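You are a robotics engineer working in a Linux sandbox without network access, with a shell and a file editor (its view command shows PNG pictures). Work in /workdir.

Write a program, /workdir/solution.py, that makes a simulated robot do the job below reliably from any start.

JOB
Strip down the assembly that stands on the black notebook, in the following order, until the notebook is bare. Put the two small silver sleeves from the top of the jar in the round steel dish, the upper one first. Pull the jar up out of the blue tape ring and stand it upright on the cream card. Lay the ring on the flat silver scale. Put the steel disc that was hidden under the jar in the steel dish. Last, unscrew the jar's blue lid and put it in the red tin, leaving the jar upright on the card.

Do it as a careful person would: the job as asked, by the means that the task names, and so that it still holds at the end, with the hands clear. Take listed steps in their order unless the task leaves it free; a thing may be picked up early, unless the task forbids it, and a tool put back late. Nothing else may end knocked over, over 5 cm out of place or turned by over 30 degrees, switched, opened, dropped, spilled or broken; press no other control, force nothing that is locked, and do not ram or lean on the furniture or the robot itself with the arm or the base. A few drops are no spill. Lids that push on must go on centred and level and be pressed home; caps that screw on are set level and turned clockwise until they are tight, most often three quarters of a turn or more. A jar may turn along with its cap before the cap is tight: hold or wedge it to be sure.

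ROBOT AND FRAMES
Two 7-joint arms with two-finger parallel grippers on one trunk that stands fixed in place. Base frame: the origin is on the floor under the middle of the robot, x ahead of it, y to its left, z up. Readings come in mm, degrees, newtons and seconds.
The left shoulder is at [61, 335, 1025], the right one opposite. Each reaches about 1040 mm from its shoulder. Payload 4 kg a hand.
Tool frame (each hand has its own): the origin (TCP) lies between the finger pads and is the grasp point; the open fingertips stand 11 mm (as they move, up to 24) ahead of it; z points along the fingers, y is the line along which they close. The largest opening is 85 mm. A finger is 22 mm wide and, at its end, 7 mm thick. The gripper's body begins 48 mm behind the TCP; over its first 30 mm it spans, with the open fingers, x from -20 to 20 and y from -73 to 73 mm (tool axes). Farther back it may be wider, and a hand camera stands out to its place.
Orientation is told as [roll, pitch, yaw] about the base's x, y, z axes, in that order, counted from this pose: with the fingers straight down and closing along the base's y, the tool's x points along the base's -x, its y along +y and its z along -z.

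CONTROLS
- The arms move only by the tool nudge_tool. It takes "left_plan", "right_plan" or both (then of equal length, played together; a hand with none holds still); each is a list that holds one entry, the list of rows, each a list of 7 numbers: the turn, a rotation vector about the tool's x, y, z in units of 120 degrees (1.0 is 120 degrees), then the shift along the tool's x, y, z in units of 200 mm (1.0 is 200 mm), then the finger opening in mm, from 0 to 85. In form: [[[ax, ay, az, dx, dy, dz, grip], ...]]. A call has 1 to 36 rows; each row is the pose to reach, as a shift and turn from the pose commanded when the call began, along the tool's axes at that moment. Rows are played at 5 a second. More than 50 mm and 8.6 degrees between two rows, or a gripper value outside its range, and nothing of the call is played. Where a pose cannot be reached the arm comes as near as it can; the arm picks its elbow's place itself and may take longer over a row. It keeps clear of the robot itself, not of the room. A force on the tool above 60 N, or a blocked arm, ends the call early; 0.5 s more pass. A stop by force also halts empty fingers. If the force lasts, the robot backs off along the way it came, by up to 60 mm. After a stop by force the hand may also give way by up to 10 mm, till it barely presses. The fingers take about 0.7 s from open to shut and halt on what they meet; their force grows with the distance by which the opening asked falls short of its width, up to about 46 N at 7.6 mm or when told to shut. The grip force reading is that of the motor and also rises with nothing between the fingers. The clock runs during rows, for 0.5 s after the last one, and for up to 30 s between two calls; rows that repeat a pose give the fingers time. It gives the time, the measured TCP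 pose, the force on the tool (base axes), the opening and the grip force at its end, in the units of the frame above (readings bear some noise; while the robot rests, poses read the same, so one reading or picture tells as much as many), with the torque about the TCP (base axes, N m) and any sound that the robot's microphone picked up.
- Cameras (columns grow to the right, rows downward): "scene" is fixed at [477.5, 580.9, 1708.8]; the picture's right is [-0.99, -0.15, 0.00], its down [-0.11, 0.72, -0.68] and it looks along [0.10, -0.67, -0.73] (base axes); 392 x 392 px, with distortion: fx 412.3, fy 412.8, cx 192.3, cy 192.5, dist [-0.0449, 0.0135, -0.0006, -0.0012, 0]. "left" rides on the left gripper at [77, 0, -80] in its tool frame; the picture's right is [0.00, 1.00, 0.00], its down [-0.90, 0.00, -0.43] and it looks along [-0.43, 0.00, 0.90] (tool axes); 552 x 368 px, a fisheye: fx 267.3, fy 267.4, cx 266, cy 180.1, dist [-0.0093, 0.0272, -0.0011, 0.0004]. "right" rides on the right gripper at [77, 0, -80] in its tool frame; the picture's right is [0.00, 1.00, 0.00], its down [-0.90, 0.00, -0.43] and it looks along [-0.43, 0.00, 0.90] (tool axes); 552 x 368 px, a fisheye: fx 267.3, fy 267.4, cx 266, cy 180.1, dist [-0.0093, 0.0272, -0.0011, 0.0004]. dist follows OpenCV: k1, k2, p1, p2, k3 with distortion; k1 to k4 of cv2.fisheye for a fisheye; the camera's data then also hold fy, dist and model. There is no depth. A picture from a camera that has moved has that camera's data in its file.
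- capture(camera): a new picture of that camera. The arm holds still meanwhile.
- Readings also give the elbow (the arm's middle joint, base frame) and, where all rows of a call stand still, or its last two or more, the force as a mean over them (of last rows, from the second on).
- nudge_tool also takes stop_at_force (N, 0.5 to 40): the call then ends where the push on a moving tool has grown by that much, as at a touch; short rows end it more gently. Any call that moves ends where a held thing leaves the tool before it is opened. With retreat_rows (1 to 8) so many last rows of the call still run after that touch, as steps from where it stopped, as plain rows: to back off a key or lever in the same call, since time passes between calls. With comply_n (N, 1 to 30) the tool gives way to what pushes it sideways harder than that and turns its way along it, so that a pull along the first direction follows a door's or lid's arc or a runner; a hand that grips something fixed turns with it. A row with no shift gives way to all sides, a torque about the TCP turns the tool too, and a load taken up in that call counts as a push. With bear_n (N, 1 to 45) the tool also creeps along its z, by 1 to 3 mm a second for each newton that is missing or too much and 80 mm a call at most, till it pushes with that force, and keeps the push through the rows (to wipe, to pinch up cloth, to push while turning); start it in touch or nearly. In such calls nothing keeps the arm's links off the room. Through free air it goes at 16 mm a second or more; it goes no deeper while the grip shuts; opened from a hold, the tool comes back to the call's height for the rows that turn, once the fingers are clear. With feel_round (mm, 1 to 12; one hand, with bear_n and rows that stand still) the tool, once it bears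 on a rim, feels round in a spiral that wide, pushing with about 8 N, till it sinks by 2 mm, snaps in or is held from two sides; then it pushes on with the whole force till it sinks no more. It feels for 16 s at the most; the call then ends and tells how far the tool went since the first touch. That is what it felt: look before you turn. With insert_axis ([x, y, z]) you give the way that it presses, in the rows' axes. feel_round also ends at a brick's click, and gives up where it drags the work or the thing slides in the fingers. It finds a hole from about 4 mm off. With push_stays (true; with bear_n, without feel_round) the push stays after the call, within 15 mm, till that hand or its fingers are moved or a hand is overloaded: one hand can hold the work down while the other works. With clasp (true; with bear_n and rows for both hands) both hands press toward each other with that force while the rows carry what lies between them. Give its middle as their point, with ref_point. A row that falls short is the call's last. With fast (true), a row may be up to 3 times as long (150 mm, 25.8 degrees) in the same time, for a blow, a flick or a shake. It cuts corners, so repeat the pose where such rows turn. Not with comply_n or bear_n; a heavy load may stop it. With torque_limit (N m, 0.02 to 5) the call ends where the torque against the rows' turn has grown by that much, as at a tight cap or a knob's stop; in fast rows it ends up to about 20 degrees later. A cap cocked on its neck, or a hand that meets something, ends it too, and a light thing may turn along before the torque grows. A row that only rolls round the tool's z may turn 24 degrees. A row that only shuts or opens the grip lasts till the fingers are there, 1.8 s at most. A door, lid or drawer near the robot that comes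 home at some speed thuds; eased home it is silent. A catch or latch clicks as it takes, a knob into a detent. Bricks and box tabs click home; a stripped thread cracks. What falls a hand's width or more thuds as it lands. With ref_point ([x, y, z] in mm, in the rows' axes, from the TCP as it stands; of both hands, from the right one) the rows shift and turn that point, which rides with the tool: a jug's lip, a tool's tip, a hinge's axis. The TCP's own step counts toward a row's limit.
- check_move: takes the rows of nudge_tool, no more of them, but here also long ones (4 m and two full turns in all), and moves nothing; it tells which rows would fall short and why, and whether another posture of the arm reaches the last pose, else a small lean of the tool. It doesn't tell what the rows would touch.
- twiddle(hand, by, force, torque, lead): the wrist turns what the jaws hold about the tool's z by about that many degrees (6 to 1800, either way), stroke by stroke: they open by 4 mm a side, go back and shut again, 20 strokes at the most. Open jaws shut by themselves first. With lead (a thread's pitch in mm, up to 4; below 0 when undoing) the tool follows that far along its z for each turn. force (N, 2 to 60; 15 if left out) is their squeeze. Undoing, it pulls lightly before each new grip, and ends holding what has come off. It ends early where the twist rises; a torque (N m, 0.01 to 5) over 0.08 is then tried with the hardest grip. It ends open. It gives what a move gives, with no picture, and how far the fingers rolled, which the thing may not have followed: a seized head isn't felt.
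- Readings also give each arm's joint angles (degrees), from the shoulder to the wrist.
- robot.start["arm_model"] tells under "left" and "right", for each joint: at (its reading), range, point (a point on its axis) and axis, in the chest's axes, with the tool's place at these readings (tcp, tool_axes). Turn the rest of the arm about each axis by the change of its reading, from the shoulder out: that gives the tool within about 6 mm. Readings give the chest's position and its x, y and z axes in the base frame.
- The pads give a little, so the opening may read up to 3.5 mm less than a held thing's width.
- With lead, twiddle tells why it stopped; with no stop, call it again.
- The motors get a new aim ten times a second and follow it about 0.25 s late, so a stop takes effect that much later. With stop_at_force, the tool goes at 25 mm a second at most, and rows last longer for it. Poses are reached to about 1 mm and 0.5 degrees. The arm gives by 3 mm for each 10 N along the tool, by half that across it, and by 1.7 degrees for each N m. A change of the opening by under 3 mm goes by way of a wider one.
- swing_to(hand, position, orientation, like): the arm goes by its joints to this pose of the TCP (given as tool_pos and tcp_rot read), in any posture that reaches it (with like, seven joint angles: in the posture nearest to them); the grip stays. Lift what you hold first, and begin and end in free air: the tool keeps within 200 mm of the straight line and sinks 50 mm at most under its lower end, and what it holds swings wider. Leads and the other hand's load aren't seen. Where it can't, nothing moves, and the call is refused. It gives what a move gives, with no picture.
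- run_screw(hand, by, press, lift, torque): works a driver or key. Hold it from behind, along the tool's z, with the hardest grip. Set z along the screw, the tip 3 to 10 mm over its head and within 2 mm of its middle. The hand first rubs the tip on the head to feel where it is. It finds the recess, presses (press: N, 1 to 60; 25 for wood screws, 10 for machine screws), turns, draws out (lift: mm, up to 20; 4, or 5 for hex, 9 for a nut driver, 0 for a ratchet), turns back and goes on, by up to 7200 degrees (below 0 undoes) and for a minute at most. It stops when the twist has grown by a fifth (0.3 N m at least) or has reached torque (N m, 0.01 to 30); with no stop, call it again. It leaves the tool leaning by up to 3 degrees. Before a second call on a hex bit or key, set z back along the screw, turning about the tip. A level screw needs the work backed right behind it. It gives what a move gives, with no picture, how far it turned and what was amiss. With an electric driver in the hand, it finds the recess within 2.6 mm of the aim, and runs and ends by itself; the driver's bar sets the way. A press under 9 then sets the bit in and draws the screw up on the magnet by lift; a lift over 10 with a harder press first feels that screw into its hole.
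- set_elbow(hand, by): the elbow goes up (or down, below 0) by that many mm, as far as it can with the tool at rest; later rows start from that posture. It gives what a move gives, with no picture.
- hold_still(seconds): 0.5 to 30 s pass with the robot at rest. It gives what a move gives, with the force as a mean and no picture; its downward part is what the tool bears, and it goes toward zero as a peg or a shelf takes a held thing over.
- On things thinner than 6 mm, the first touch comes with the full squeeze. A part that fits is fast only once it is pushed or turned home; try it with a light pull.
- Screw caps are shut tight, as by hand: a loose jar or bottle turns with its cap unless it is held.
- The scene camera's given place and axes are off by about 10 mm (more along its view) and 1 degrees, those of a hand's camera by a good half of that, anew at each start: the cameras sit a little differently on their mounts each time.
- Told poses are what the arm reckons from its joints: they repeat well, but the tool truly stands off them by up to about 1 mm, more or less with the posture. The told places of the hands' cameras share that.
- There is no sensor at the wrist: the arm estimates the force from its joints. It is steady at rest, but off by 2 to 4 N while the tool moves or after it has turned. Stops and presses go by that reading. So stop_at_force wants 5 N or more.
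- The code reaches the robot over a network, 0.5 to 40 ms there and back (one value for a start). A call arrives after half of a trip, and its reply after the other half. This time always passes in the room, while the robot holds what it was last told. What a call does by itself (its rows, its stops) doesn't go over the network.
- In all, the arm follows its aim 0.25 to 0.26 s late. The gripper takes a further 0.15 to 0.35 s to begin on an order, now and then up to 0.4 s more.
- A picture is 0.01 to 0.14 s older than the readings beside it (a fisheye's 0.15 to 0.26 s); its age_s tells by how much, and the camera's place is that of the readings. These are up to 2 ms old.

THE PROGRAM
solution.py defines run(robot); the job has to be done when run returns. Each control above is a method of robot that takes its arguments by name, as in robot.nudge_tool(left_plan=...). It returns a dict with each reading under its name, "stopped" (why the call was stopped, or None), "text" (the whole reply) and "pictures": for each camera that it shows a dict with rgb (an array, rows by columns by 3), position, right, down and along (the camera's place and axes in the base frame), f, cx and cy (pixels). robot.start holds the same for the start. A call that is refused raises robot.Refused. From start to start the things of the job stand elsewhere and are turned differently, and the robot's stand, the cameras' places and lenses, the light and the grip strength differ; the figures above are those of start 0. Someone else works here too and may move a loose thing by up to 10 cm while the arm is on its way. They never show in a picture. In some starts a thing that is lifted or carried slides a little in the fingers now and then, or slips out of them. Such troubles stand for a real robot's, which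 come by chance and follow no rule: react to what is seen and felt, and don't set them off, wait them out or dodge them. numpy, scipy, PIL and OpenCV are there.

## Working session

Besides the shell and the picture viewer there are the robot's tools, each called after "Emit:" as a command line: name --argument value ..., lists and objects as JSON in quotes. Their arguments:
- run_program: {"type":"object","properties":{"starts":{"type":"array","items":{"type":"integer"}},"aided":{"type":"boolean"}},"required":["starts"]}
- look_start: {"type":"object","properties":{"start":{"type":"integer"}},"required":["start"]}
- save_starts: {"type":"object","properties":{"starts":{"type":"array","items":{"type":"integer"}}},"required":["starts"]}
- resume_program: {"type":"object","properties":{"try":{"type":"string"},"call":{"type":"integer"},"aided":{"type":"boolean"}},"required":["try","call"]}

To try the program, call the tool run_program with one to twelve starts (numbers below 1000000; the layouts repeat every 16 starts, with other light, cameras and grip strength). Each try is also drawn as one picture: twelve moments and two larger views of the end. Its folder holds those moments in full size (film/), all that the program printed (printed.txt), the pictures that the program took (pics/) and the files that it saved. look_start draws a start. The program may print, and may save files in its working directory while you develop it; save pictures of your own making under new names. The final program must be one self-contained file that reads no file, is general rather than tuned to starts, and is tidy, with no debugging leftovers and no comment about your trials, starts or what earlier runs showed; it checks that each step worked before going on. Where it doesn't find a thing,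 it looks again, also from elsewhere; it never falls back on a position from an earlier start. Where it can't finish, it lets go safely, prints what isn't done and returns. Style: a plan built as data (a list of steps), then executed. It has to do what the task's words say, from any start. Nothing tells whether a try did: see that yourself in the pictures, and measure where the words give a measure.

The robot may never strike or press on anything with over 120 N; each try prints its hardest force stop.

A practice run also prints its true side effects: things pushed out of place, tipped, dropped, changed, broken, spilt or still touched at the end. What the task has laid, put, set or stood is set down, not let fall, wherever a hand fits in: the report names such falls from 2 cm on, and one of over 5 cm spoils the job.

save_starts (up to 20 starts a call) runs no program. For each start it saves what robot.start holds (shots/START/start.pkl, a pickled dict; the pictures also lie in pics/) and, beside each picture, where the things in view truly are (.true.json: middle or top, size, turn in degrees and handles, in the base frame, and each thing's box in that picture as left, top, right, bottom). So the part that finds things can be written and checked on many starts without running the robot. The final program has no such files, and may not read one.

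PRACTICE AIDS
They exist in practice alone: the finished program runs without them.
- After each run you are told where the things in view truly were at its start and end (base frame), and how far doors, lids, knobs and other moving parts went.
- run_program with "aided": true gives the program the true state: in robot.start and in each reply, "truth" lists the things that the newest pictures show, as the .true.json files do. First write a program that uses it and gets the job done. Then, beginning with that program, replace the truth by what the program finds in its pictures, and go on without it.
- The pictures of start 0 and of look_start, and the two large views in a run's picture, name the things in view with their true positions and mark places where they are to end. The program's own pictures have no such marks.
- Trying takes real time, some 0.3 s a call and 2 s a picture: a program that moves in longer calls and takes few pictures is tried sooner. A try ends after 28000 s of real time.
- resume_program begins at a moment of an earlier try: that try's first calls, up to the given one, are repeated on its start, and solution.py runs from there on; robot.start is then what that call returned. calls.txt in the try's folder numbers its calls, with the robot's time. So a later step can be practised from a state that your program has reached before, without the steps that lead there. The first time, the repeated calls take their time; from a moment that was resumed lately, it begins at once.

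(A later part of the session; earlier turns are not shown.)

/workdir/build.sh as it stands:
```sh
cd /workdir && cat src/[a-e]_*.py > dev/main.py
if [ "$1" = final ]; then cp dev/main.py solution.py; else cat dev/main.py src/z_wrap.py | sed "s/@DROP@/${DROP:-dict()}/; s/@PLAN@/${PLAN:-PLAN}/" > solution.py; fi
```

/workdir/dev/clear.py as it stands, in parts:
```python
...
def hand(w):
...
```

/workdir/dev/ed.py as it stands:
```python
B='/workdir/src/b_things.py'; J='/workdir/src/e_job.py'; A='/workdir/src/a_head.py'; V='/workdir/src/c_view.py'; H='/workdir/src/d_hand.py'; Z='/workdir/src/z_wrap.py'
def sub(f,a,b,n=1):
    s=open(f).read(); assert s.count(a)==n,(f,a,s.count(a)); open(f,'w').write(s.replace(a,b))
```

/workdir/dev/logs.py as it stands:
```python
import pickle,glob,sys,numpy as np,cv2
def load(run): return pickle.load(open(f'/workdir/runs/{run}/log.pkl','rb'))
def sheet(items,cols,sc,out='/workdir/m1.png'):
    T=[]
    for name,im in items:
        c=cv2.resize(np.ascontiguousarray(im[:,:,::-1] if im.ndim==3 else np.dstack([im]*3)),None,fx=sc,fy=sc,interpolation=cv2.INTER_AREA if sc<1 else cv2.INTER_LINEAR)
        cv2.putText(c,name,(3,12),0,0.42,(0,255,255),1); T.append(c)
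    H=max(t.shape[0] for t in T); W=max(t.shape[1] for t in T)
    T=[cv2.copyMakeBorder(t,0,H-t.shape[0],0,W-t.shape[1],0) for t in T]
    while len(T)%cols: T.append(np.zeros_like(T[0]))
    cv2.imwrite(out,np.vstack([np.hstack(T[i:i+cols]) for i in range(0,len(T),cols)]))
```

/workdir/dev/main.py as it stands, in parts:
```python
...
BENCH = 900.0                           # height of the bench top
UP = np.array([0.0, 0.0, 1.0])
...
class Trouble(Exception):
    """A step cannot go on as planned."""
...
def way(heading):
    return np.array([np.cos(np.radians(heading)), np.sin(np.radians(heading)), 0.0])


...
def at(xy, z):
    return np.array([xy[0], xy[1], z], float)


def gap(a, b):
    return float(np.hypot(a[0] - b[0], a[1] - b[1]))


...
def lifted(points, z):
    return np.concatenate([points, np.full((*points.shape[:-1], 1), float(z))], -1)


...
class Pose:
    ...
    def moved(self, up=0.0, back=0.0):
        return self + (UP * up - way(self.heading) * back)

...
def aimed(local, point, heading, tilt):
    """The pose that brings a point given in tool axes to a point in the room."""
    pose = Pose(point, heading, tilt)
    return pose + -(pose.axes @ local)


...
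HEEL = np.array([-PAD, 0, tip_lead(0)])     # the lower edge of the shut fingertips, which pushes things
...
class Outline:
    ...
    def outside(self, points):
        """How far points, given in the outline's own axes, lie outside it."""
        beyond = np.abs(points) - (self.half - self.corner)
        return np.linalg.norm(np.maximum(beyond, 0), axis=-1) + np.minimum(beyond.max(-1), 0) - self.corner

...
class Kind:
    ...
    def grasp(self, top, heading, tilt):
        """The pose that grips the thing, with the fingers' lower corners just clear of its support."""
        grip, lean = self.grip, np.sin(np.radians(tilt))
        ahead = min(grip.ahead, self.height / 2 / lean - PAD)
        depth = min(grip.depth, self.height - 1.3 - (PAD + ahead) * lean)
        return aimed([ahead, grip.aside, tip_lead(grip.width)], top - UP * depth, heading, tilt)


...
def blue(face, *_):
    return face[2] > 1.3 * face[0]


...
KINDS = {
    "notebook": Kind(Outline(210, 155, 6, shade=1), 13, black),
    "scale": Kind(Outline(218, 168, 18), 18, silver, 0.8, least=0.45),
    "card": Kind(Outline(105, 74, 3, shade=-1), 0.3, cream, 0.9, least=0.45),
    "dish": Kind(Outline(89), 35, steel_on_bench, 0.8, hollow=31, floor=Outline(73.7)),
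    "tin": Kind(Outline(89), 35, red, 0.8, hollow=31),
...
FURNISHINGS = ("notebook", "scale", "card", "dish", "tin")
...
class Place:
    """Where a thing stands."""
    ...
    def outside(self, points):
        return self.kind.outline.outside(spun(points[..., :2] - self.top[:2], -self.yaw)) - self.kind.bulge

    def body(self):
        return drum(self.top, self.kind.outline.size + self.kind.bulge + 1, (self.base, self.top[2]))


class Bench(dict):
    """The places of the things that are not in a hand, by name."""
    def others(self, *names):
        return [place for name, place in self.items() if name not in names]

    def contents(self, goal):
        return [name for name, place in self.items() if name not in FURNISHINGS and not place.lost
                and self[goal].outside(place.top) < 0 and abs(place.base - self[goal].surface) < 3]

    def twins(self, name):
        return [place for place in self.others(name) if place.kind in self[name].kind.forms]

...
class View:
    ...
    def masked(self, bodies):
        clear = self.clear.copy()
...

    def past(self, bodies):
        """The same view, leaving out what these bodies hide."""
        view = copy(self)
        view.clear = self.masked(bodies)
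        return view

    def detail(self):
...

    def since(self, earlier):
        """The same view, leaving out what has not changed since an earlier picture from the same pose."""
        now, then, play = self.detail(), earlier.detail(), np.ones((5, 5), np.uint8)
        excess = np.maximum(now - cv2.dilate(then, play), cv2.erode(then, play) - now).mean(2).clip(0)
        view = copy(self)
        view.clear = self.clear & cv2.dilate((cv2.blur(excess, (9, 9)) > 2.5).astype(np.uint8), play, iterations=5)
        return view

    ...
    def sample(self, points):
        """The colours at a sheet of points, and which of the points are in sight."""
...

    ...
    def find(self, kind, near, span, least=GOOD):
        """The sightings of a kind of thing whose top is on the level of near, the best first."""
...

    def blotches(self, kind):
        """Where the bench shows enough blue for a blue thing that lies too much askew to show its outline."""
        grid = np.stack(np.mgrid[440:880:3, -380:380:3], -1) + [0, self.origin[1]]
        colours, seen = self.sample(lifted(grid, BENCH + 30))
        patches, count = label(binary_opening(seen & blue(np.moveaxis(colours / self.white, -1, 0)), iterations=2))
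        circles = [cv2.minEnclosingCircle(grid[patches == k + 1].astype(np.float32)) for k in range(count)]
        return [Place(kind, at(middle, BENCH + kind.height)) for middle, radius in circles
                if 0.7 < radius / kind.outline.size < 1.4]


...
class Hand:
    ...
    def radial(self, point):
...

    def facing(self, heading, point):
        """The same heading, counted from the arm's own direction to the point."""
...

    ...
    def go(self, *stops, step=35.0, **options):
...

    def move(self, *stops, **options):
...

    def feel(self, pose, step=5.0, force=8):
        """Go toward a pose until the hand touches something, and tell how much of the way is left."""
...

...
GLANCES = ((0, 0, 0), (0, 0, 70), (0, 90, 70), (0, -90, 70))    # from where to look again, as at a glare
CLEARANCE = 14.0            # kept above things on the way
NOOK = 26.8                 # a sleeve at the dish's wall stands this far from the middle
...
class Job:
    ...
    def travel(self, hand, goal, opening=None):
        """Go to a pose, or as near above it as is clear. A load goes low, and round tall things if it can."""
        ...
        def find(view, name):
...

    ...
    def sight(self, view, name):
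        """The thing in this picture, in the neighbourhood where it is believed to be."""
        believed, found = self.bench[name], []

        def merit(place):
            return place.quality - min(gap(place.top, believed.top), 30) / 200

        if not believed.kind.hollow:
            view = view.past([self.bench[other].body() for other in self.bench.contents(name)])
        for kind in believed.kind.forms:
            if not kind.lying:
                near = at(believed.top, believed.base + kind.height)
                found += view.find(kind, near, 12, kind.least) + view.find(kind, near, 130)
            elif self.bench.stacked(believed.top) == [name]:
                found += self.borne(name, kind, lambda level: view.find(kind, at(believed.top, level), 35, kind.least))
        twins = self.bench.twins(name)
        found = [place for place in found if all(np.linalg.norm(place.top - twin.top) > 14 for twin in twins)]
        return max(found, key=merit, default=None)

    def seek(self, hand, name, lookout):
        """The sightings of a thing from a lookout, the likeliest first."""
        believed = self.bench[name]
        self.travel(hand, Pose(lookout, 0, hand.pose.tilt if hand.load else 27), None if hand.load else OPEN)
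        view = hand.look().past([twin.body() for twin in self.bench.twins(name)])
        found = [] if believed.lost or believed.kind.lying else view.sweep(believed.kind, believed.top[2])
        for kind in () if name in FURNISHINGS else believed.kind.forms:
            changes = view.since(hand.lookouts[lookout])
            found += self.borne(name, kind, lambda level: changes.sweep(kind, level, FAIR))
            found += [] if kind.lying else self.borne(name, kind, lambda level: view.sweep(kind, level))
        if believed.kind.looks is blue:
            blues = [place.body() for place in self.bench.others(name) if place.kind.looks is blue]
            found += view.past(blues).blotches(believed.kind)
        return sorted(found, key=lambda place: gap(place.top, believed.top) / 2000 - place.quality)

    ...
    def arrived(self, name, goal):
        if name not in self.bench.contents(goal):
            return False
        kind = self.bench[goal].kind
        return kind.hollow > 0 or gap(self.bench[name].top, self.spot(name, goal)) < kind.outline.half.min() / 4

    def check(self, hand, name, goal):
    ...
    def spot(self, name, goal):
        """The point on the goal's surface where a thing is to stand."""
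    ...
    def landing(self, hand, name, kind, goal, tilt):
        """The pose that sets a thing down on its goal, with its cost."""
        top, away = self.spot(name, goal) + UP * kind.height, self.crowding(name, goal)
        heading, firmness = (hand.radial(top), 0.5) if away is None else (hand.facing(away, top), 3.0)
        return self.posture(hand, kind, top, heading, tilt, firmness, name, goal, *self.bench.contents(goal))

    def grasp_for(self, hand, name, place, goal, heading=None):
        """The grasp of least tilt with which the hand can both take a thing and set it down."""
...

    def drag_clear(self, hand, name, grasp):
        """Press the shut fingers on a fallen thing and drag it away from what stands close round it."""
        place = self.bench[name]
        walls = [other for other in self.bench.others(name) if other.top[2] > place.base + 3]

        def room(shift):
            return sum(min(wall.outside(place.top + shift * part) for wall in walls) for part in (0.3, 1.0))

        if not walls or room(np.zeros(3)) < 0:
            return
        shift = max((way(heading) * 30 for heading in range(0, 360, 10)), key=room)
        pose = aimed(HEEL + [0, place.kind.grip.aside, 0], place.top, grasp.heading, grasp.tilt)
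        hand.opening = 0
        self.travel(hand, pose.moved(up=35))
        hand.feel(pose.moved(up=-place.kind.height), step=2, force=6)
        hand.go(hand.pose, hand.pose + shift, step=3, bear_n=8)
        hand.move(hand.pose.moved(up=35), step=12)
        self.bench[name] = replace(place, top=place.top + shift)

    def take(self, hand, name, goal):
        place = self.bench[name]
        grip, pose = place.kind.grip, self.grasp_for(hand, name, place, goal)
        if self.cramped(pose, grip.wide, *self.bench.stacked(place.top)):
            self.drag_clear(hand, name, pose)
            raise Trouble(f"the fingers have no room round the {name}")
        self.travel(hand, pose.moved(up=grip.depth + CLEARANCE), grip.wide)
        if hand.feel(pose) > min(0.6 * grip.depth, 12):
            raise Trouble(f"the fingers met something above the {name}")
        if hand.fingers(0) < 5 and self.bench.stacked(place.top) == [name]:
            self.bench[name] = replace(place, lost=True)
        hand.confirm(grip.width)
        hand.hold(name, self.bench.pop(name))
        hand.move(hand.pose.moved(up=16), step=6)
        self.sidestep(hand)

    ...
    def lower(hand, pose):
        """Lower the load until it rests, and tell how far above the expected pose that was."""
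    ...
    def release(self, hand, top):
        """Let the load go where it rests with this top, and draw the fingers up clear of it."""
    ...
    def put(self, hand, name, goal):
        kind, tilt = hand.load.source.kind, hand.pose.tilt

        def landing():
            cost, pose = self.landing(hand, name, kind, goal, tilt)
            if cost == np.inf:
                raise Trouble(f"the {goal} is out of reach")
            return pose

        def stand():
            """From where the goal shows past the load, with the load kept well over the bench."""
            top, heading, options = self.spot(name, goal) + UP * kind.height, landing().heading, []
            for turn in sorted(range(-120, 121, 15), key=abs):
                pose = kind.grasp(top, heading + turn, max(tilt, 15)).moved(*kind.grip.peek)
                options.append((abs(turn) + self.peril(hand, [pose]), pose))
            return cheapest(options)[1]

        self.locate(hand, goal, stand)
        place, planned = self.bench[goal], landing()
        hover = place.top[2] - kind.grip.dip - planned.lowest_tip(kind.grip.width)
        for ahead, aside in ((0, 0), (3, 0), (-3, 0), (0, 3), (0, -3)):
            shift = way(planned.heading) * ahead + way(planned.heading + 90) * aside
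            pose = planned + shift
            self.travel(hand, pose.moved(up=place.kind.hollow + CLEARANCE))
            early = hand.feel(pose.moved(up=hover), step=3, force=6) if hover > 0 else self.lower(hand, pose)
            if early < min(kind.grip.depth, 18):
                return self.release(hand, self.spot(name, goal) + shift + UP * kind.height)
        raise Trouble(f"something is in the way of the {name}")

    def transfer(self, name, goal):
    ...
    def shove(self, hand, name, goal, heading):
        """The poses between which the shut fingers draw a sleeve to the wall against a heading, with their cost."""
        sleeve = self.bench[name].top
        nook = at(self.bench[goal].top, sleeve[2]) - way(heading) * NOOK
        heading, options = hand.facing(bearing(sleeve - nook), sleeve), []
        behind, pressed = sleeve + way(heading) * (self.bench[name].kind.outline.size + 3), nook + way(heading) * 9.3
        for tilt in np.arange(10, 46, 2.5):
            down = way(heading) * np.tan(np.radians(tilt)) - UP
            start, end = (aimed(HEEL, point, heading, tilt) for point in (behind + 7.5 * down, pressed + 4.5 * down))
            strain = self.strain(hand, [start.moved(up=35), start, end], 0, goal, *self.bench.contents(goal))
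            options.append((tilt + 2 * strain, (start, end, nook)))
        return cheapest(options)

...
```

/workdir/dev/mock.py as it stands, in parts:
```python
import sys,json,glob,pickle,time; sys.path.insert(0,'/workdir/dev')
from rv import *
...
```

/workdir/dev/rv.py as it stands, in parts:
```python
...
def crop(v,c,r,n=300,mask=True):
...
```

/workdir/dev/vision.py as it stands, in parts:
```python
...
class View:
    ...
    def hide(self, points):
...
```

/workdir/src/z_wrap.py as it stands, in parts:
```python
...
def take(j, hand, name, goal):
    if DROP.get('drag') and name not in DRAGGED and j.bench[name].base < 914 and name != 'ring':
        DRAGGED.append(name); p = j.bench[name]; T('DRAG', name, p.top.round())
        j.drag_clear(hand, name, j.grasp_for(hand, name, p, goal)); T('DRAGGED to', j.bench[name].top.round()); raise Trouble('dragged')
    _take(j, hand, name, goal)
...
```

```bash
cd /workdir && cp -r src dev/src_026 && cat > /tmp/e1.py <<'EOF'
import sys; sys.path.insert(0,'/workdir/dev')
from ed import *
# 1 + 5: dragging
sub(J,'''    def drag_clear(self, hand, name, grasp):
        """Press the shut fingers on a fallen thing and drag it away from what stands close round it."""
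        place = self.bench[name]
        walls = [other for other in self.bench.others(name) if other.top[2] > place.base + 3]

        def room(shift):
            return sum(min(wall.outside(place.top + shift * part) for wall in walls) for part in (0.3, 1.0))

        if not walls or room(np.zeros(3)) < 0:
            return
        shift = max((way(heading) * 30 for heading in range(0, 360, 10)), key=room)
        pose = aimed(HEEL + [0, place.kind.grip.aside, 0], place.top, grasp.heading, grasp.tilt)
        hand.opening = 0
        self.travel(hand, pose.moved(up=35))
        hand.feel(pose.moved(up=-place.kind.height), step=2, force=6)
        hand.go(hand.pose, hand.pose + shift, step=3, bear_n=8)
        hand.move(hand.pose.moved(up=35), step=12)
        self.bench[name] = replace(place, top=place.top + shift)
''','''    def way_out(self, name, goal):
        """The shift that takes a fallen thing away from what stands close round it, or to its spot in the goal."""
        place = self.bench[name]
        walls = [other for other in self.bench.others(name) if other.top[2] > place.base + 3]

        def room(shift):
            return sum(min(wall.outside(place.top + shift * part) for wall in walls) for part in (0.3, 1.0))

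        if self.bench[goal].outside(place.top) < 0:
            return at(self.spot(name, goal) - place.top, 0)
        if not walls or room(np.zeros(3)) < 0:
            raise Trouble(f"the fingers cannot get at the {name}")
        return max((way(heading) * 30 for heading in range(0, 360, 10)), key=room)

    def drag(self, hand, name, grasp, shift):
        """Press the shut fingers on a thing and drag it along."""
        place = self.bench[name]
        pose = aimed(HEEL + [0, place.kind.grip.aside, 0], place.top, grasp.heading, grasp.tilt)
        hand.opening = 0
        self.travel(hand, pose.moved(up=35))
        hand.feel(pose.moved(up=-place.kind.height), step=2, force=6)
        pressed = hand.pose.moved(up=-2.5)
        hand.go(pressed, pressed + shift, step=3)
        hand.move(hand.pose.moved(up=35), step=12)
        self.bench[name] = replace(place, top=place.top + shift)
''')
sub(J,"            self.drag_clear(hand, name, pose)\n","            self.drag(hand, name, pose, self.way_out(name, goal))\n")
sub(Z,"j.drag_clear(hand, name, j.grasp_for(hand, name, p, goal))","j.drag(hand, name, j.grasp_for(hand, name, p, goal), j.way_out(name, goal))")
# 2
sub(J,'''        behind, pressed = sleeve + way(heading) * (self.bench[name].kind.outline.size + 3), nook + way(heading) * 9.3
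''','''        radius = self.bench[name].kind.outline.half.min()
        behind, pressed = sleeve + way(heading) * (radius + 3), nook + way(heading) * 9.3
''')
# 3
sub(J,'''        heading, firmness = (hand.radial(top), 0.5) if away is None else (hand.facing(away, top), 3.0)
''','''        radial = hand.radial(top)
        heading, firmness = (radial, 0.5) if away is None else (radial + (away - radial + 90) % 180 - 90, 3.0)
''')
# 4
sub(J,'''        for ahead, aside in ((0, 0), (3, 0), (-3, 0), (0, 3), (0, -3)):
            shift = way(planned.heading) * ahead + way(planned.heading + 90) * aside
            pose = planned + shift
            self.travel(hand, pose.moved(up=place.kind.hollow + CLEARANCE))
            early = hand.feel(pose.moved(up=hover), step=3, force=6) if hover > 0 else self.lower(hand, pose)
            if early < min(kind.grip.depth, 18):
                return self.release(hand, self.spot(name, goal) + shift + UP * kind.height)
        raise Trouble(f"something is in the way of the {name}")
''','''        for done, (ahead, aside) in enumerate(NUDGES, 1):
            shift = way(planned.heading) * ahead + way(planned.heading + 90) * aside
            pose = planned + shift
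            self.travel(hand, pose.moved(up=place.kind.hollow + CLEARANCE))
            early = hand.feel(pose.moved(up=hover), step=3, force=6) if hover > 0 else self.lower(hand, pose)
            top = self.spot(name, goal) + shift + UP * kind.height
            if early < min(kind.grip.depth, 18):
                return self.release(hand, top)
            if done == len(NUDGES) and early < place.kind.hollow - 5 and self.bench.contents(goal):
                return self.release(hand, top + UP * early)     # with no room on the floor, it lies on the others
        raise Trouble(f"something is in the way of the {name}")
''')
sub(J,'''CLEARANCE = 14.0 ''','''NUDGES = ((0, 0), (3, 0), (-3, 0), (0, 3), (0, -3), (0, 0))     # ahead and aside of a spot, until a load fits in
CLEARANCE = 14.0 ''')
# 5: contents at any level of a vessel
sub(B,'''        return [name for name, place in self.items() if name not in FURNISHINGS and not place.lost
                and self[goal].outside(place.top) < 0 and abs(place.base - self[goal].surface) < 3]
''','''        return [name for name, place in self.items() if name not in FURNISHINGS and not place.lost
                and self[goal].outside(place.top) < 0 and self[goal].surface - 3 < place.base < self[goal].top[2] + 3]
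''')
sub(J,'''        kind = self.bench[goal].kind
        return kind.hollow > 0 or gap(self.bench[name].top, self.spot(name, goal)) < kind.outline.half.min() / 4
''','''        place, target = self.bench[name], self.bench[goal]
        on_floor = target.kind.hollow > 0 and place.base < target.surface + 3
        return on_floor or gap(place.top, self.spot(name, goal)) < target.kind.outline.half.min() / 4
''')
EOF
python3 /tmp/e1.py && sh build.sh && grep -n "SEEK\|SIGHT\|TROUBLE\|DROP\|UNPROP\|DRAG" runs/026_start151/trace.txt | tail -40 | cut -c1-220
```

```text
238: 477.0 SIGHT 71 disc NONE 
240: 480.5 SIGHT 72 disc NONE 
242: 485.8 SEEK 73 disc 2.5s [([655, -163, 955], 0.46, False), ([658, -201, 930], 0.47, False), ([655, -163, 955], 0.44, False)] true [([688.0, 405.0, 936.0], 15)]
244: 493.1 SIGHT 74 disc NONE 
246: 495.8 SIGHT 75 disc NONE 
248: 498.5 SIGHT 76 disc [ 662.7 -187.4  955. ] q0.59 moved25.2 err[ -25.3 -592.4    6. ] 
250: 502.3 SIGHT 77 disc NONE 
252: 505.1 SIGHT 78 disc NONE 
254: 508.5 SIGHT 79 disc NONE 
256: 511.8 SIGHT 80 disc NONE 
258: 514.8 SIGHT 81 disc NONE 
260: 517.5 SIGHT 82 disc NONE 
262: 520.2 SIGHT 83 disc NONE 
264: 523.4 SIGHT 84 disc NONE 
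265: 523.4 TROUBLE Trouble('cannot find the disc')
268: 531.4 SEEK 85 disc 2.4s [([692, 403, 916], 0.6, False), ([692, 403, 916], 0.6, False), ([693, 403, 916], 0.53, False)] true [([688.0, 405.0, 936.0], 15)]
270: 536.9 SIGHT 86 disc NONE 
272: 539.6 SIGHT 87 disc [687.2 405.  916. ] q0.67 moved5.0 err[ -0.8   0.  -33. ] 
274: 542.3 SIGHT 88 dish [700.8 391.2 935. ] q0.71 moved0.9 err[-1.2 -0.8  0. ] 
275: 542.3 SIGHT 88 upper sleeve [727.6 395.3 926. ] q0.45 moved3.5 err[ 4.6  0.3 -1. ] LYING
276: 542.3 SIGHT 88 lower sleeve NONE 
277: 542.3 SIGHT 88 disc NONE 
279: 547.9 SIGHT 89 disc NONE 
281: 550.6 SIGHT 90 disc [688.5 405.1 916. ] q0.57 moved2.1 err[  0.5   0.1 -33. ] 
285: 557.1 SIGHT 91 jar [610.7  -6.8 991.3] q0.92 moved0.3 err[-0.3 -0.8 -0.7] 
289: 565.0 SIGHT 92 jar [610.5  -6.5 991.3] q0.93 moved0.4 err[-0.5 -0.5 -0.7] 
293: 573.2 SIGHT 93 jar [611.1  -6.6 991.3] q0.82 moved0.6 err[-0.9  0.4 -0.7] 
325: 637.6 DROP lid 11 [769.  23. 990.]
327: 643.2 TROUBLE Trouble('the lid slipped out of the fingers')
330: 648.5 SEEK 94 lid 3.1s [([706, -8, 915], 0.95, False), ([706, -8, 915], 0.95, False), ([705, -9, 915], 0.84, False)] true [([708.0, -4.0, 907.0], 180)]
332: 655.1 SIGHT 95 lid [707.1  -4.6 915. ] q0.94 moved3.4 err[-0.9 -0.6  0. ] 
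333: 655.1 DRAG lid [707.  -5. 915.]
339: 672.8 TROUBLE Trouble('the right hand did not get through (out of reach)')
342: 678.6 SIGHT 96 lid [719.2 -20.  915. ] q0.93 moved19.6 err[-0.8  1.   0. ] 
344: 681.1 SIGHT 97 lid [719.9 -21.1 915. ] q0.93 moved1.3 err[-0.1 -0.1  0. ] 
350: 691.7 SIGHT 98 tin [822.4  48.5 935. ] q0.95 moved2.0 err[-0.6 -0.5  0. ] 
357: 702.6 SIGHT 99 tin [822.7  47.3 935. ] q0.96 moved1.3 err[-0.3  0.3  0. ] 
358: 702.6 SIGHT 99 lid [822.3  45.6 919. ] q0.91 moved1.7 err[-0.7 -1.4  0. ] 
361: 706.7 SIGHT 100 card [611.4  -7.3 900.3] q0.91 moved0.3 err[-0.6 -0.3  0.3] 
362: 706.7 SIGHT 100 jar [610.5  -6.6 988.3] q0.92 moved0.7 err[-0.5 -0.6  0.3] 
```

```bash
cd /workdir && grep -n "SEEK\|SIGHT\|TROUBLE\|DROP\|UNPROP\|DRAG\|MOVED" runs/026_start153/trace.txt | sed -n 20,70p | cut -c1-240
```

```text
85: 238.0 SIGHT 34 dish [587.9 224.7 935. ] q0.89 moved0.6 err[-0.1 -1.3  0. ] 
94: 251.3 SIGHT 35 dish [587.7 224.7 935. ] q0.82 moved0.3 err[-0.3 -1.3  0. ] 
95: 251.3 SIGHT 35 upper sleeve [591.3 224.7 926. ] q0.66 moved3.6 err[-0.7 -1.3 -4. ] LYING
101: 262.2 MOVED steel dish [588. 226. 918.] [592. 227. 918.]
102: 262.2 SIGHT 36 dish [590.8 225.4 935. ] q0.81 moved3.2 err[-1.2 -1.6  0. ] 
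103: 262.2 SIGHT 36 upper sleeve [613.5 221.8 926. ] q0.60 moved19.3 err[-1.5 -0.2 -3. ] LYING
106: 267.5 SIGHT 37 lower sleeve [ 708.1   49.  1036. ] q0.96 moved0.2 err[-0.9 -1.   0. ] 
112: 279.6 SIGHT 38 dish [591.1 225.7 935. ] q0.90 moved0.3 err[-0.9 -1.3  0. ] 
126: 305.5 MOVED steel dish [592. 227. 918.] [600. 224. 918.]
127: 305.5 SIGHT 39 dish [599.4 223.3 935. ] q0.78 moved8.6 err[-0.6 -0.7  0. ] 
128: 305.5 SIGHT 39 upper sleeve [627.1 219.7 926. ] q0.59 moved5.1 err[ 3.1 -0.3 -4. ] LYING
129: 305.5 SIGHT 39 lower sleeve [591.6 222.8 924. ] q0.91 moved5.5 err[-0.4 -1.2  0. ] 
135: 323.4 SIGHT 40 dish [596.4 221.1 935. ] q0.81 moved3.7 err[-0.6 -0.9  0. ] 
136: 323.4 SIGHT 40 upper sleeve [617.6 217.5 926. ] q0.64 moved6.5 err[ 0.6 -0.5 -4. ] LYING
137: 323.4 SIGHT 40 lower sleeve [588.7 220.6 924. ] q0.91 moved0.1 err[-0.3 -1.4  0. ] 
142: 340.3 SIGHT 41 dish [593.6 220.2 935. ] q0.76 moved3.0 err[-0.4 -0.8  0. ] 
143: 340.3 SIGHT 41 upper sleeve [614.7 216.5 926. ] q0.61 moved0.0 err[-0.3 -0.5 -4. ] LYING
144: 340.3 SIGHT 41 lower sleeve [585.9 219.6 924. ] q0.93 moved0.1 err[-1.1 -1.4  0. ] 
149: 356.0 SIGHT 42 dish [590.2 218.  935. ] q0.83 moved4.0 err[-0.8 -1.   0. ] 
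150: 356.0 SIGHT 42 upper sleeve [612.8 215.  926. ] q0.59 moved1.6 err[ 0.8  0.  -5. ] LYING
151: 356.0 SIGHT 42 lower sleeve [582.4 217.3 924. ] q0.91 moved0.1 err[-0.6 -0.7  0. ] 
155: 366.1 SIGHT 43 jar [ 709.6   49.2 1016. ] q0.69 moved1.5 err[ 0.6 -0.8  0. ] 
161: 378.7 SIGHT 44 card [ 546.4 -167.7  900.3] q0.98 moved1.2 err[ 0.4 -0.7  0.3] 
170: 393.9 SIGHT 45 card [ 546.4 -167.7  900.3] q0.80 moved0.0 err[ 0.4 -0.7  0.3] 
171: 393.9 SIGHT 45 jar [ 546.2 -167.5  991.3] q0.91 moved0.3 err[ 0.2 -0.5 -0.7] 
174: 399.0 SIGHT 46 ring [709.7  49.1 938. ] q0.91 moved0.1 err[ 0.7 -0.9  0. ] 
180: 410.7 SIGHT 47 scale [ 708.8 -310.7  918. ] q0.75 moved0.8 err[-0.2 -0.7  0. ] 
189: 423.5 SIGHT 48 scale [ 708.9 -311.1  918. ] q0.74 moved0.4 err[-0.1 -1.1  0. ] 
190: 423.5 SIGHT 48 ring [ 724.4 -309.9  943. ] q0.93 moved2.8 err[ 0.4 -0.9  0. ] 
194: 430.9 SIGHT 49 disc [708.4  48.1 925. ] q0.97 moved1.7 err[-0.6 -0.9  0. ] 
195: 430.9 DRAG disc [708.  48. 925.]
200: 442.7 TROUBLE Trouble('the left hand did not get through (out of reach)')
203: 447.5 SIGHT 50 disc [730.9  64.9 925. ] q0.96 moved28.1 err[-1.1 -1.1  0. ] 
205: 449.8 SIGHT 51 disc [731.   64.9 925. ] q0.93 moved0.1 err[-1.  -1.1  0. ] 
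210: 457.2 DROP disc 22 [595. 167. 989.]
212: 464.6 TROUBLE Trouble('the disc slipped out of the fingers')
215: 471.2 SEEK 52 disc 2.4s [([582, 229, 916], 0.47, False), ([592, 223, 916], 0.43, False), ([592, 228, 916], 0.42, False)] true [([591.0, 162.0, 922.0], 62)]
217: 477.1 SIGHT 53 disc NONE 
219: 479.9 SIGHT 54 disc NONE 
221: 482.6 SIGHT 55 disc NONE 
223: 485.9 SIGHT 56 disc NONE 
225: 488.8 SIGHT 57 disc NONE 
227: 491.5 SIGHT 58 disc NONE 
229: 494.2 SIGHT 59 disc NONE 
231: 497.4 SIGHT 60 disc NONE 
233: 500.7 SEEK 61 disc 2.8s [([592, 206, 916], 0.5, False), ([581, 230, 916], 0.46, False)] true [([591.0, 162.0, 922.0], 62)]
235: 506.6 SIGHT 62 disc NONE 
237: 509.4 SIGHT 63 disc NONE 
239: 512.1 SIGHT 64 disc NONE 
241: 515.4 SIGHT 65 disc NONE 
243: 519.6 SEEK 66 disc 2.6s [([594, 212, 916], 0.43, False), ([815, 550, 912], 0.61, False)] true [([591.0, 162.0, 922.0], 62)]
```

```bash
cd /workdir && cat > /tmp/e2.py <<'EOF'
import sys; sys.path.insert(0,'/workdir/dev')
from ed import *
sub(J,'''        twins = self.bench.twins(name)
        found = [place for place in found if all(np.linalg.norm(place.top - twin.top) > 14 for twin in twins)]
''','''        twins = self.bench.twins(name)
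        for vessel in () if found or twins else self.bench.vessels_under(name):
            for level in np.arange(vessel.surface, vessel.top[2], 10):
                found += view.find(believed.kind, at(believed.top, level + believed.kind.height), 30)
        found = [place for place in found if all(np.linalg.norm(place.top - twin.top) > 14 for twin in twins)]
''')
sub(B,'''    def twins(self, name):
''','''    def vessels_under(self, name):
        return [place for place in self.others(name) if place.kind.hollow and place.outside(self[name].top) < 5]

    def twins(self, name):
''')
sub(V,'''    def past(self, bodies):
        """The same view, leaving out what these bodies hide."""
        view = copy(self)
        view.clear = self.masked(bodies)
        return view
''','''    def only(self, mask):
        """The same view, leaving out all pixels but these."""
        view = copy(self)
        view.clear = self.clear & mask
        return view

    def past(self, bodies):
        return self.only(self.masked(bodies))

    def blues(self):
        return self.only(blue(np.moveaxis(self.rgb / self.white, -1, 0)))
''')
sub(V,'''    def since(self, earlier):
        """The same view, leaving out what has not changed since an earlier picture from the same pose."""
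''','''    def since(self, earlier, margin):
        """The same view, leaving out what has not changed since an earlier picture from the same pose."""
''')
sub(V,'''        view = copy(self)
        view.clear = self.clear & cv2.dilate((cv2.blur(excess, (9, 9)) > 2.5).astype(np.uint8), play, iterations=5)
        return view
''','''        changed = (cv2.blur(excess, (9, 9)) > 2.5).astype(np.uint8)
        return self.only(cv2.dilate(changed, np.ones((2 * margin + 1, 2 * margin + 1), np.uint8)))
''')
sub(V,'''        """Where the bench shows enough blue for a blue thing that lies too much askew to show its outline."""
        grid = np.stack(np.mgrid[440:880:3, -380:380:3], -1) + [0, self.origin[1]]
        colours, seen = self.sample(lifted(grid, BENCH + 30))
        patches, count = label(binary_opening(seen & blue(np.moveaxis(colours / self.white, -1, 0)), iterations=2))
''','''        """Where what is left of the view has the size of a thing, which may lie too askew to show its outline."""
        grid = np.stack(np.mgrid[440:880:3, -380:380:3], -1) + [0, self.origin[1]]
        patches, count = label(binary_opening(self.sample(lifted(grid, BENCH + 30))[1], iterations=2))
''')
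sub(J,"view.since(hand.lookouts[lookout])","view.since(hand.lookouts[lookout], margin=10)")
sub(J,"            found += view.past(blues).blotches(believed.kind)\n","            found += view.past(blues).blues().blotches(believed.kind)\n")
EOF
python3 /tmp/e2.py && sh build.sh && cat > /tmp/t6.py <<'EOF'
import sys; sys.path.insert(0,'/workdir/dev')
from rv import *
import glob
ims=[]
for d in sorted(glob.glob('/workdir/runs/02[3-6]_*')):
    try: L=pickle.load(open(d+'/log.pkl','rb'))
    except Exception: continue
    first=None
    for i,e in enumerate(L):
        if 'seek' not in e or e['seek'][0]!='disc' or len(e['seek'])<3: continue
        name,ref,b=e['seek']
        v=view(e); r=view(L[ref],e['mount'])
        bench=Bench({n:Place(KINDS[n],t,y,lost=l) for n,(t,y,l) in b.items()})
        T={t['name']:t for t in L[ref]['truth']}
        ring=next((t for k in L for t in k['truth'] if t['name']=='masking tape'))
        old=[Place(KINDS['ring'],at(ring['centre'],938)).body(), Place(KINDS['jar'],at(ring['centre'],1016)).body(),Place(KINDS['upper sleeve'],at(ring['centre'],1056)).body()]
        bodies=[p.body() for n,p in bench.items() if n!=name and p.kind.height>18]
        w=v.since(r,0).past(bodies+old)
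        print(d[-12:],i,[p.top.round().tolist() for p in w.blotches(KINDS['disc'])],'true',[(t['centre'],t['tilt']) for t in e['truth'] if t['name']=='steel disc'],'dish',bench['dish'].top.round())
        im=v.rgb.copy(); im[w.clear>0]=im[w.clear>0]*0.5+[128,0,0]; ims.append(im.astype(np.uint8))
print(len(ims))
sel=ims[-15:][:9]
while len(sel)%3: sel.append(np.zeros_like(sel[0]))
cv2.imwrite('/workdir/m1.png',np.vstack([np.hstack(sel[i:i+3]) for i in range(0,len(sel),3)])[...,::-1])
EOF
python3 /tmp/t6.py
```

```text
023_start130 41 [[578.0, 58.0, 912.0], [672.0, -98.0, 912.0], [791.0, 620.0, 912.0]] true [([666.0, 172.0, 919.0], 0)] dish [680. 536. 935.]
023_start130 43 [[651.0, 223.0, 912.0], [665.0, 378.0, 912.0]] true [([677.0, 378.0, 906.0], 0)] dish [680. 536. 935.]
025_start144 35 [[737.0, -24.0, 912.0]] true [([730.0, -32.0, 919.0], 0)] dish [658. 213. 935.]
025_start144 37 [[550.0, -153.0, 912.0], [740.0, -22.0, 912.0]] true [([730.0, -31.0, 919.0], 0)] dish [658. 213. 935.]
025_start151 35 [[773.0, 625.0, 912.0]] true [([652.0, 246.0, 913.0], 19)] dish [692. 389. 935.]
026_start149 43 [[694.0, 311.0, 912.0]] true [([695.0, 331.0, 906.0], 0)] dish [801. 531. 935.]
026_start151 40 [[648.0, 228.0, 912.0]] true [([688.0, 405.0, 936.0], 15)] dish [702. 391. 935.]
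026_start151 45 [] true [([688.0, 405.0, 936.0], 15)] dish [702. 391. 935.]
026_start151 50 [] true [([688.0, 405.0, 936.0], 15)] dish [702. 391. 935.]
026_start151 55 [[648.0, 227.0, 912.0]] true [([688.0, 405.0, 936.0], 15)] dish [702. 391. 935.]
026_start151 64 [[660.0, -82.0, 912.0]] true [([688.0, 405.0, 936.0], 15)] dish [702. 391. 935.]
026_start151 73 [[598.0, -213.0, 912.0]] true [([688.0, 405.0, 936.0], 15)] dish [702. 391. 935.]
026_start151 85 [[638.0, 228.0, 912.0]] true [([688.0, 405.0, 936.0], 15)] dish [702. 391. 935.]
026_start153 52 [[580.0, -216.0, 912.0], [761.0, -30.0, 912.0]] true [([591.0, 162.0, 922.0], 62)] dish [590. 218. 935.]
026_start153 61 [] true [([591.0, 162.0, 922.0], 62)] dish [590. 218. 935.]
026_start153 66 [] true [([591.0, 162.0, 922.0], 62)] dish [590. 218. 935.]
026_start153 71 [[654.0, -220.0, 912.0]] true [([591.0, 162.0, 922.0], 62)] dish [590. 218. 935.]
026_start153 80 [[554.0, -88.0, 912.0]] true [([591.0, 162.0, 922.0], 62)] dish [590. 218. 935.]
026_start153 89 [[692.0, 128.0, 912.0]] true [([591.0, 162.0, 922.0], 62)] dish [590. 218. 935.]
026_start153 94 [[580.0, -215.0, 912.0], [762.0, -31.0, 912.0]] true [([591.0, 162.0, 922.0], 62)] dish [590. 218. 935.]
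026_start153 103 [[552.0, -87.0, 912.0]] true [([591.0, 162.0, 922.0], 62)] dish [590. 218. 935.]
026_start153 108 [[692.0, 126.0, 912.0]] true [([591.0, 162.0, 922.0], 62)] dish [590. 218. 935.]
026_start153 113 [] true [([591.0, 162.0, 922.0], 62)] dish [590. 218. 935.]
026_start153 122 [[551.0, -95.0, 912.0]] true [([591.0, 162.0, 922.0], 62)] dish [590. 218. 935.]
026_start153 127 [[694.0, 128.0, 912.0]] true [([591.0, 162.0, 922.0], 62)] dish [590. 218. 935.]
026_start153 132 [[580.0, -214.0, 912.0], [766.0, -32.0, 912.0]] true [([591.0, 162.0, 922.0], 62)] dish [590. 218. 935.]
026_start153 141 [] true [([591.0, 162.0, 922.0], 62)] dish [590. 218. 935.]
026_start153 150 [[694.0, 127.0, 912.0]] true [([591.0, 162.0, 922.0], 62)] dish [590. 218. 935.]
026_start157 44 [[684.0, -34.0, 912.0], [756.0, 228.0, 912.0]] true [([655.0, 127.0, 919.0], 180)] dish [715. 199. 935.]
29
```

View /workdir/m1.png

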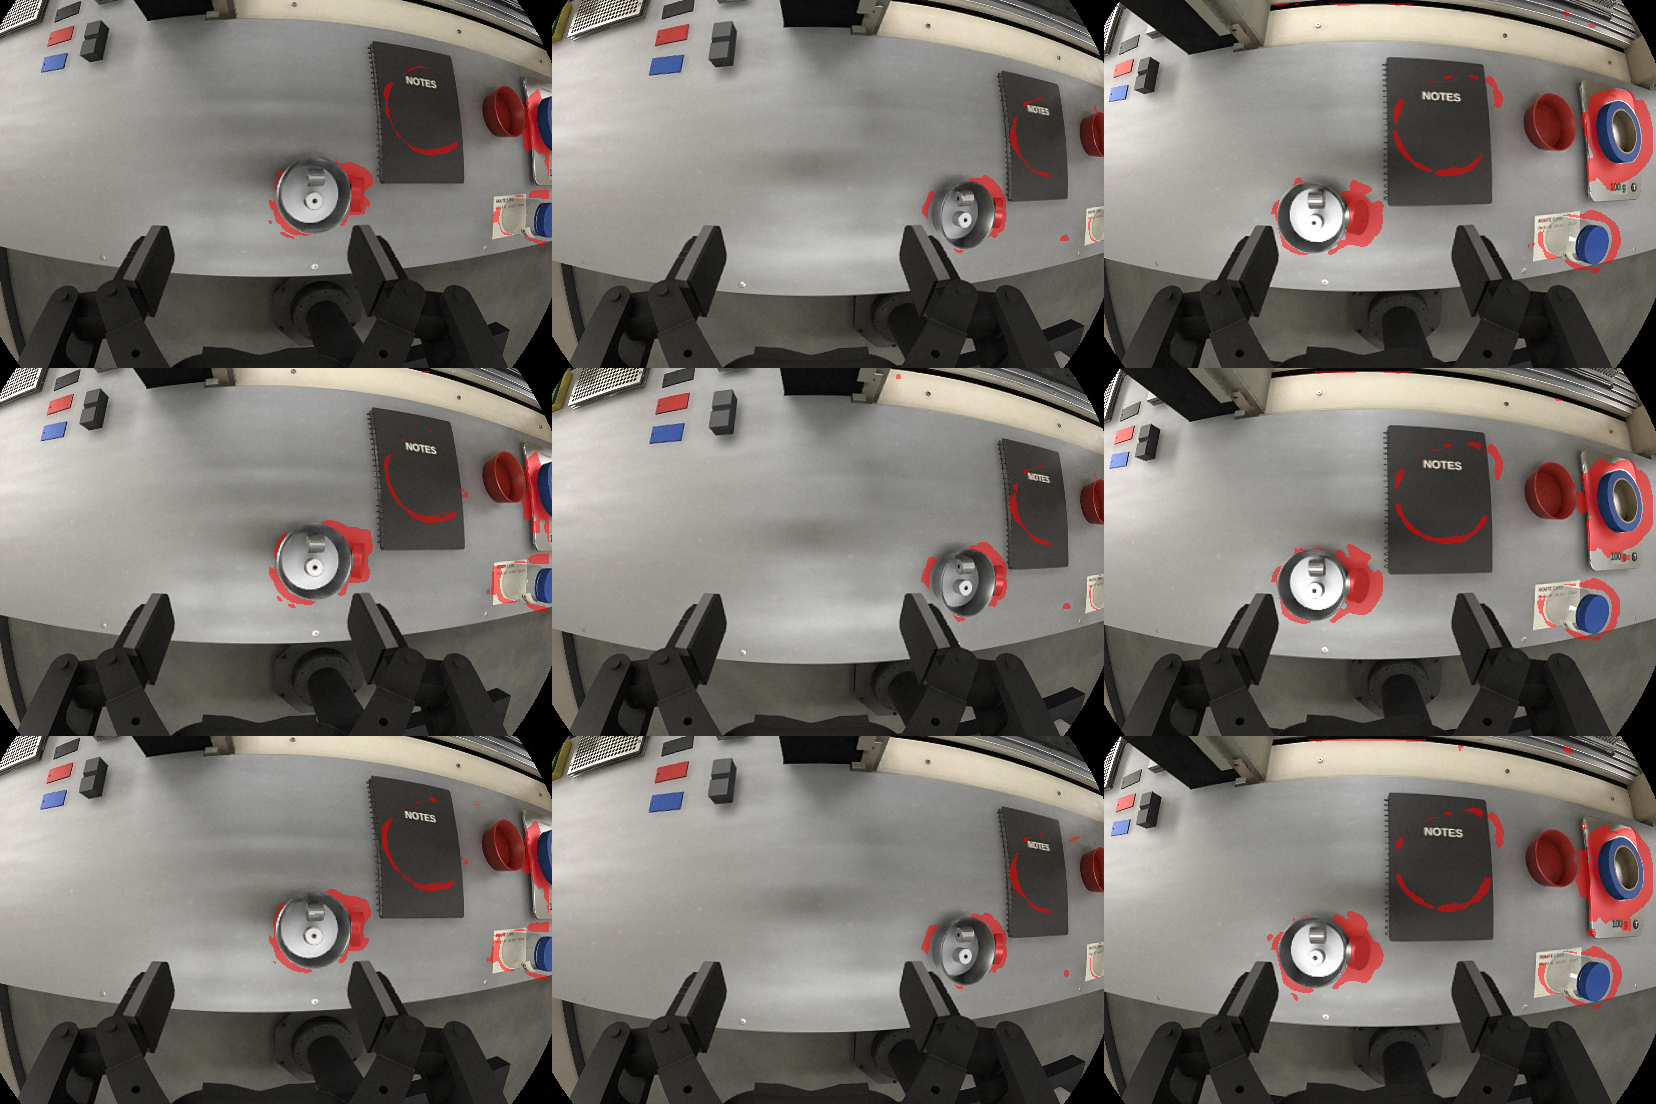

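```bash
cd /workdir && cat > /tmp/e3.py <<'EOF'
import sys; sys.path.insert(0,'/workdir/dev')
from ed import *
sub(V,"    def blotches(self, kind):","    def blotches(self, kind, thinnest):")
sub(V,"[1], iterations=2))","[1], iterations=thinnest // 6))")
sub(J,".blues().blotches(believed.kind)",".blues().blotches(believed.kind, thinnest=12)")
EOF
python3 /tmp/e3.py && sh build.sh && cat > /tmp/t6.py <<'EOF'
import sys; sys.path.insert(0,'/workdir/dev')
from rv import *
import glob
for d in sorted(glob.glob('/workdir/runs/02[3-6]_*')):
    try: L=pickle.load(open(d+'/log.pkl','rb'))
    except Exception: continue
    for i,e in enumerate(L):
        if 'seek' not in e or e['seek'][0]!='disc' or len(e['seek'])<3 or i>90: continue
        name,ref,b=e['seek']
        v=view(e); r=view(L[ref],e['mount'])
        bench=Bench({n:Place(KINDS[n],t,y,lost=l) for n,(t,y,l) in b.items()})
        bodies=[p.body() for n,p in bench.items() if n!=name and p.kind.height>18]
        w=v.since(r,0).past(bodies)
        print(d[-12:],i,[[(p.top[:2].round().tolist(),round(float(bench['dish'].outside(p.top)))) for p in w.blotches(KINDS['disc'],t) if gap(p.top,bench['disc'].top)<90] for t in (18,24)],'true',[(t['centre'],t['tilt']) for t in e['truth'] if t['name']=='steel disc'],'bel',bench['disc'].top.round())
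EOF
python3 /tmp/t6.py
```

```text
023_start130 41 [[], []] true [([666.0, 172.0, 919.0], 0)] bel [673. 272. 912.]
023_start130 43 [[], []] true [([677.0, 378.0, 906.0], 0)] bel [679. 473. 912.]
025_start144 35 [[], []] true [([730.0, -32.0, 919.0], 0)] bel [670.  -4. 925.]
025_start144 37 [[], []] true [([730.0, -31.0, 919.0], 0)] bel [730. -29. 925.]
025_start151 35 [[], []] true [([652.0, 246.0, 913.0], 19)] bel [657. 362. 912.]
026_start149 43 [[([682.0, 232.0], 277)], [([682.0, 229.0], 280)]] true [([695.0, 331.0, 906.0], 0)] bel [700. 311. 912.]
026_start151 40 [[], []] true [([688.0, 405.0, 936.0], 15)] bel [683. 409. 916.]
026_start151 45 [[], []] true [([688.0, 405.0, 936.0], 15)] bel [683. 409. 916.]
026_start151 50 [[], []] true [([688.0, 405.0, 936.0], 15)] bel [683. 409. 916.]
026_start151 55 [[], []] true [([688.0, 405.0, 936.0], 15)] bel [683. 409. 916.]
026_start151 64 [[], []] true [([688.0, 405.0, 936.0], 15)] bel [683. 409. 916.]
026_start151 73 [[], []] true [([688.0, 405.0, 936.0], 15)] bel [683. 409. 916.]
026_start151 85 [[], []] true [([688.0, 405.0, 936.0], 15)] bel [683. 409. 916.]
026_start153 52 [[], []] true [([591.0, 162.0, 922.0], 62)] bel [592. 177. 916.]
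026_start153 61 [[], [([610.0, 161.0], 15)]] true [([591.0, 162.0, 922.0], 62)] bel [592. 177. 916.]
026_start153 66 [[], [([617.0, 166.0], 14)]] true [([591.0, 162.0, 922.0], 62)] bel [592. 177. 916.]
026_start153 71 [[], []] true [([591.0, 162.0, 922.0], 62)] bel [592. 177. 916.]
026_start153 80 [[], [([611.0, 164.0], 13)]] true [([591.0, 162.0, 922.0], 62)] bel [592. 177. 916.]
026_start153 89 [[], []] true [([591.0, 162.0, 922.0], 62)] bel [592. 177. 916.]
026_start157 44 [[([654.0, 116.0], 58), ([664.0, 146.0], 29)], [([656.0, 113.0], 60)]] true [([655.0, 127.0, 919.0], 180)] bel [671. 159. 912.]
```

```bash
cd /workdir && cat > /tmp/t7.py <<'EOF'
import sys; sys.path.insert(0,'/workdir/dev')
from rv import *
import glob
from scipy.ndimage import distance_transform_edt as edt
ims=[]
for d in sorted(glob.glob('/workdir/runs/02[3-6]_*')):
    try: L=pickle.load(open(d+'/log.pkl','rb'))
    except Exception: continue
    for i,e in enumerate(L):
        if 'seek' not in e or e['seek'][0]!='disc' or len(e['seek'])<3 or i>90: continue
        name,ref,b=e['seek']
        v=view(e); r=view(L[ref],e['mount'])
        bench=Bench({n:Place(KINDS[n],t,y,lost=l) for n,(t,y,l) in b.items()})
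        bodies=[p.body() for n,p in bench.items() if n!=name and p.kind.height>18]
        w=v.since(r,0).past(bodies)
        grid=np.stack(np.mgrid[-70:71:2,-70:71:2],-1)+bench['disc'].top[:2]
        seen=w.sample(lifted(grid,BENCH+22))[1]
        dt=edt(seen)*2; k=np.unravel_index(dt.argmax(),dt.shape)
        print(d[-12:],i,grid[k].round(),dt[k].round(1),round(float(bench['dish'].outside(grid[k]))),'true',[(t['centre'],t['tilt']) for t in e['truth'] if t['name']=='steel disc'],'bel',bench['disc'].top.round())
        if '153' in d: ims.append(crop(w,np.array([591,175,922.]),80,400))
cv2.imwrite('/workdir/m1.png',np.vstack([np.hstack(ims[:3]),np.hstack(ims[3:6])])[...,::-1])
EOF
python3 /tmp/t7.py
```

```text
023_start130 41 [677. 202.] 14.0 289 true [([666.0, 172.0, 919.0], 0)] bel [673. 272. 912.]
023_start130 43 [669. 403.] 6.0 89 true [([677.0, 378.0, 906.0], 0)] bel [679. 473. 912.]
025_start144 35 [740. -22.] 22.8 205 true [([730.0, -32.0, 919.0], 0)] bel [670.  -4. 925.]
025_start144 37 [686. -83.] 23.4 253 true [([730.0, -31.0, 919.0], 0)] bel [730. -29. 925.]
025_start151 35 [727. 350.] 4.0 8 true [([652.0, 246.0, 913.0], 19)] bel [657. 362. 912.]
026_start149 43 [702. 315.] 10.0 193 true [([695.0, 331.0, 906.0], 0)] bel [700. 311. 912.]
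026_start151 40 [665. 357.] 4.5 5 true [([688.0, 405.0, 936.0], 15)] bel [683. 409. 916.]
026_start151 45 [715. 449.] 5.7 15 true [([688.0, 405.0, 936.0], 15)] bel [683. 409. 916.]
026_start151 50 [653. 407.] 5.7 7 true [([688.0, 405.0, 936.0], 15)] bel [683. 409. 916.]
026_start151 55 [651. 401.] 4.0 7 true [([688.0, 405.0, 936.0], 15)] bel [683. 409. 916.]
026_start151 64 [721. 447.] 6.0 15 true [([688.0, 405.0, 936.0], 15)] bel [683. 409. 916.]
026_start151 73 [681. 457.] 6.0 25 true [([688.0, 405.0, 936.0], 15)] bel [683. 409. 916.]
026_start151 85 [651. 401.] 4.5 7 true [([688.0, 405.0, 936.0], 15)] bel [683. 409. 916.]
026_start153 52 [586. 149.] 22.0 24 true [([591.0, 162.0, 922.0], 62)] bel [592. 177. 916.]
026_start153 61 [610. 157.] 15.6 19 true [([591.0, 162.0, 922.0], 62)] bel [592. 177. 916.]
026_start153 66 [582. 151.] 11.7 23 true [([591.0, 162.0, 922.0], 62)] bel [592. 177. 916.]
026_start153 71 [584. 151.] 22.0 23 true [([591.0, 162.0, 922.0], 62)] bel [592. 177. 916.]
026_start153 80 [614. 157.] 16.0 21 true [([591.0, 162.0, 922.0], 62)] bel [592. 177. 916.]
026_start153 89 [584. 151.] 12.0 23 true [([591.0, 162.0, 922.0], 62)] bel [592. 177. 916.]
026_start157 44 [655. 107.] 18.0 65 true [([655.0, 127.0, 919.0], 180)] bel [671. 159. 912.]
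```

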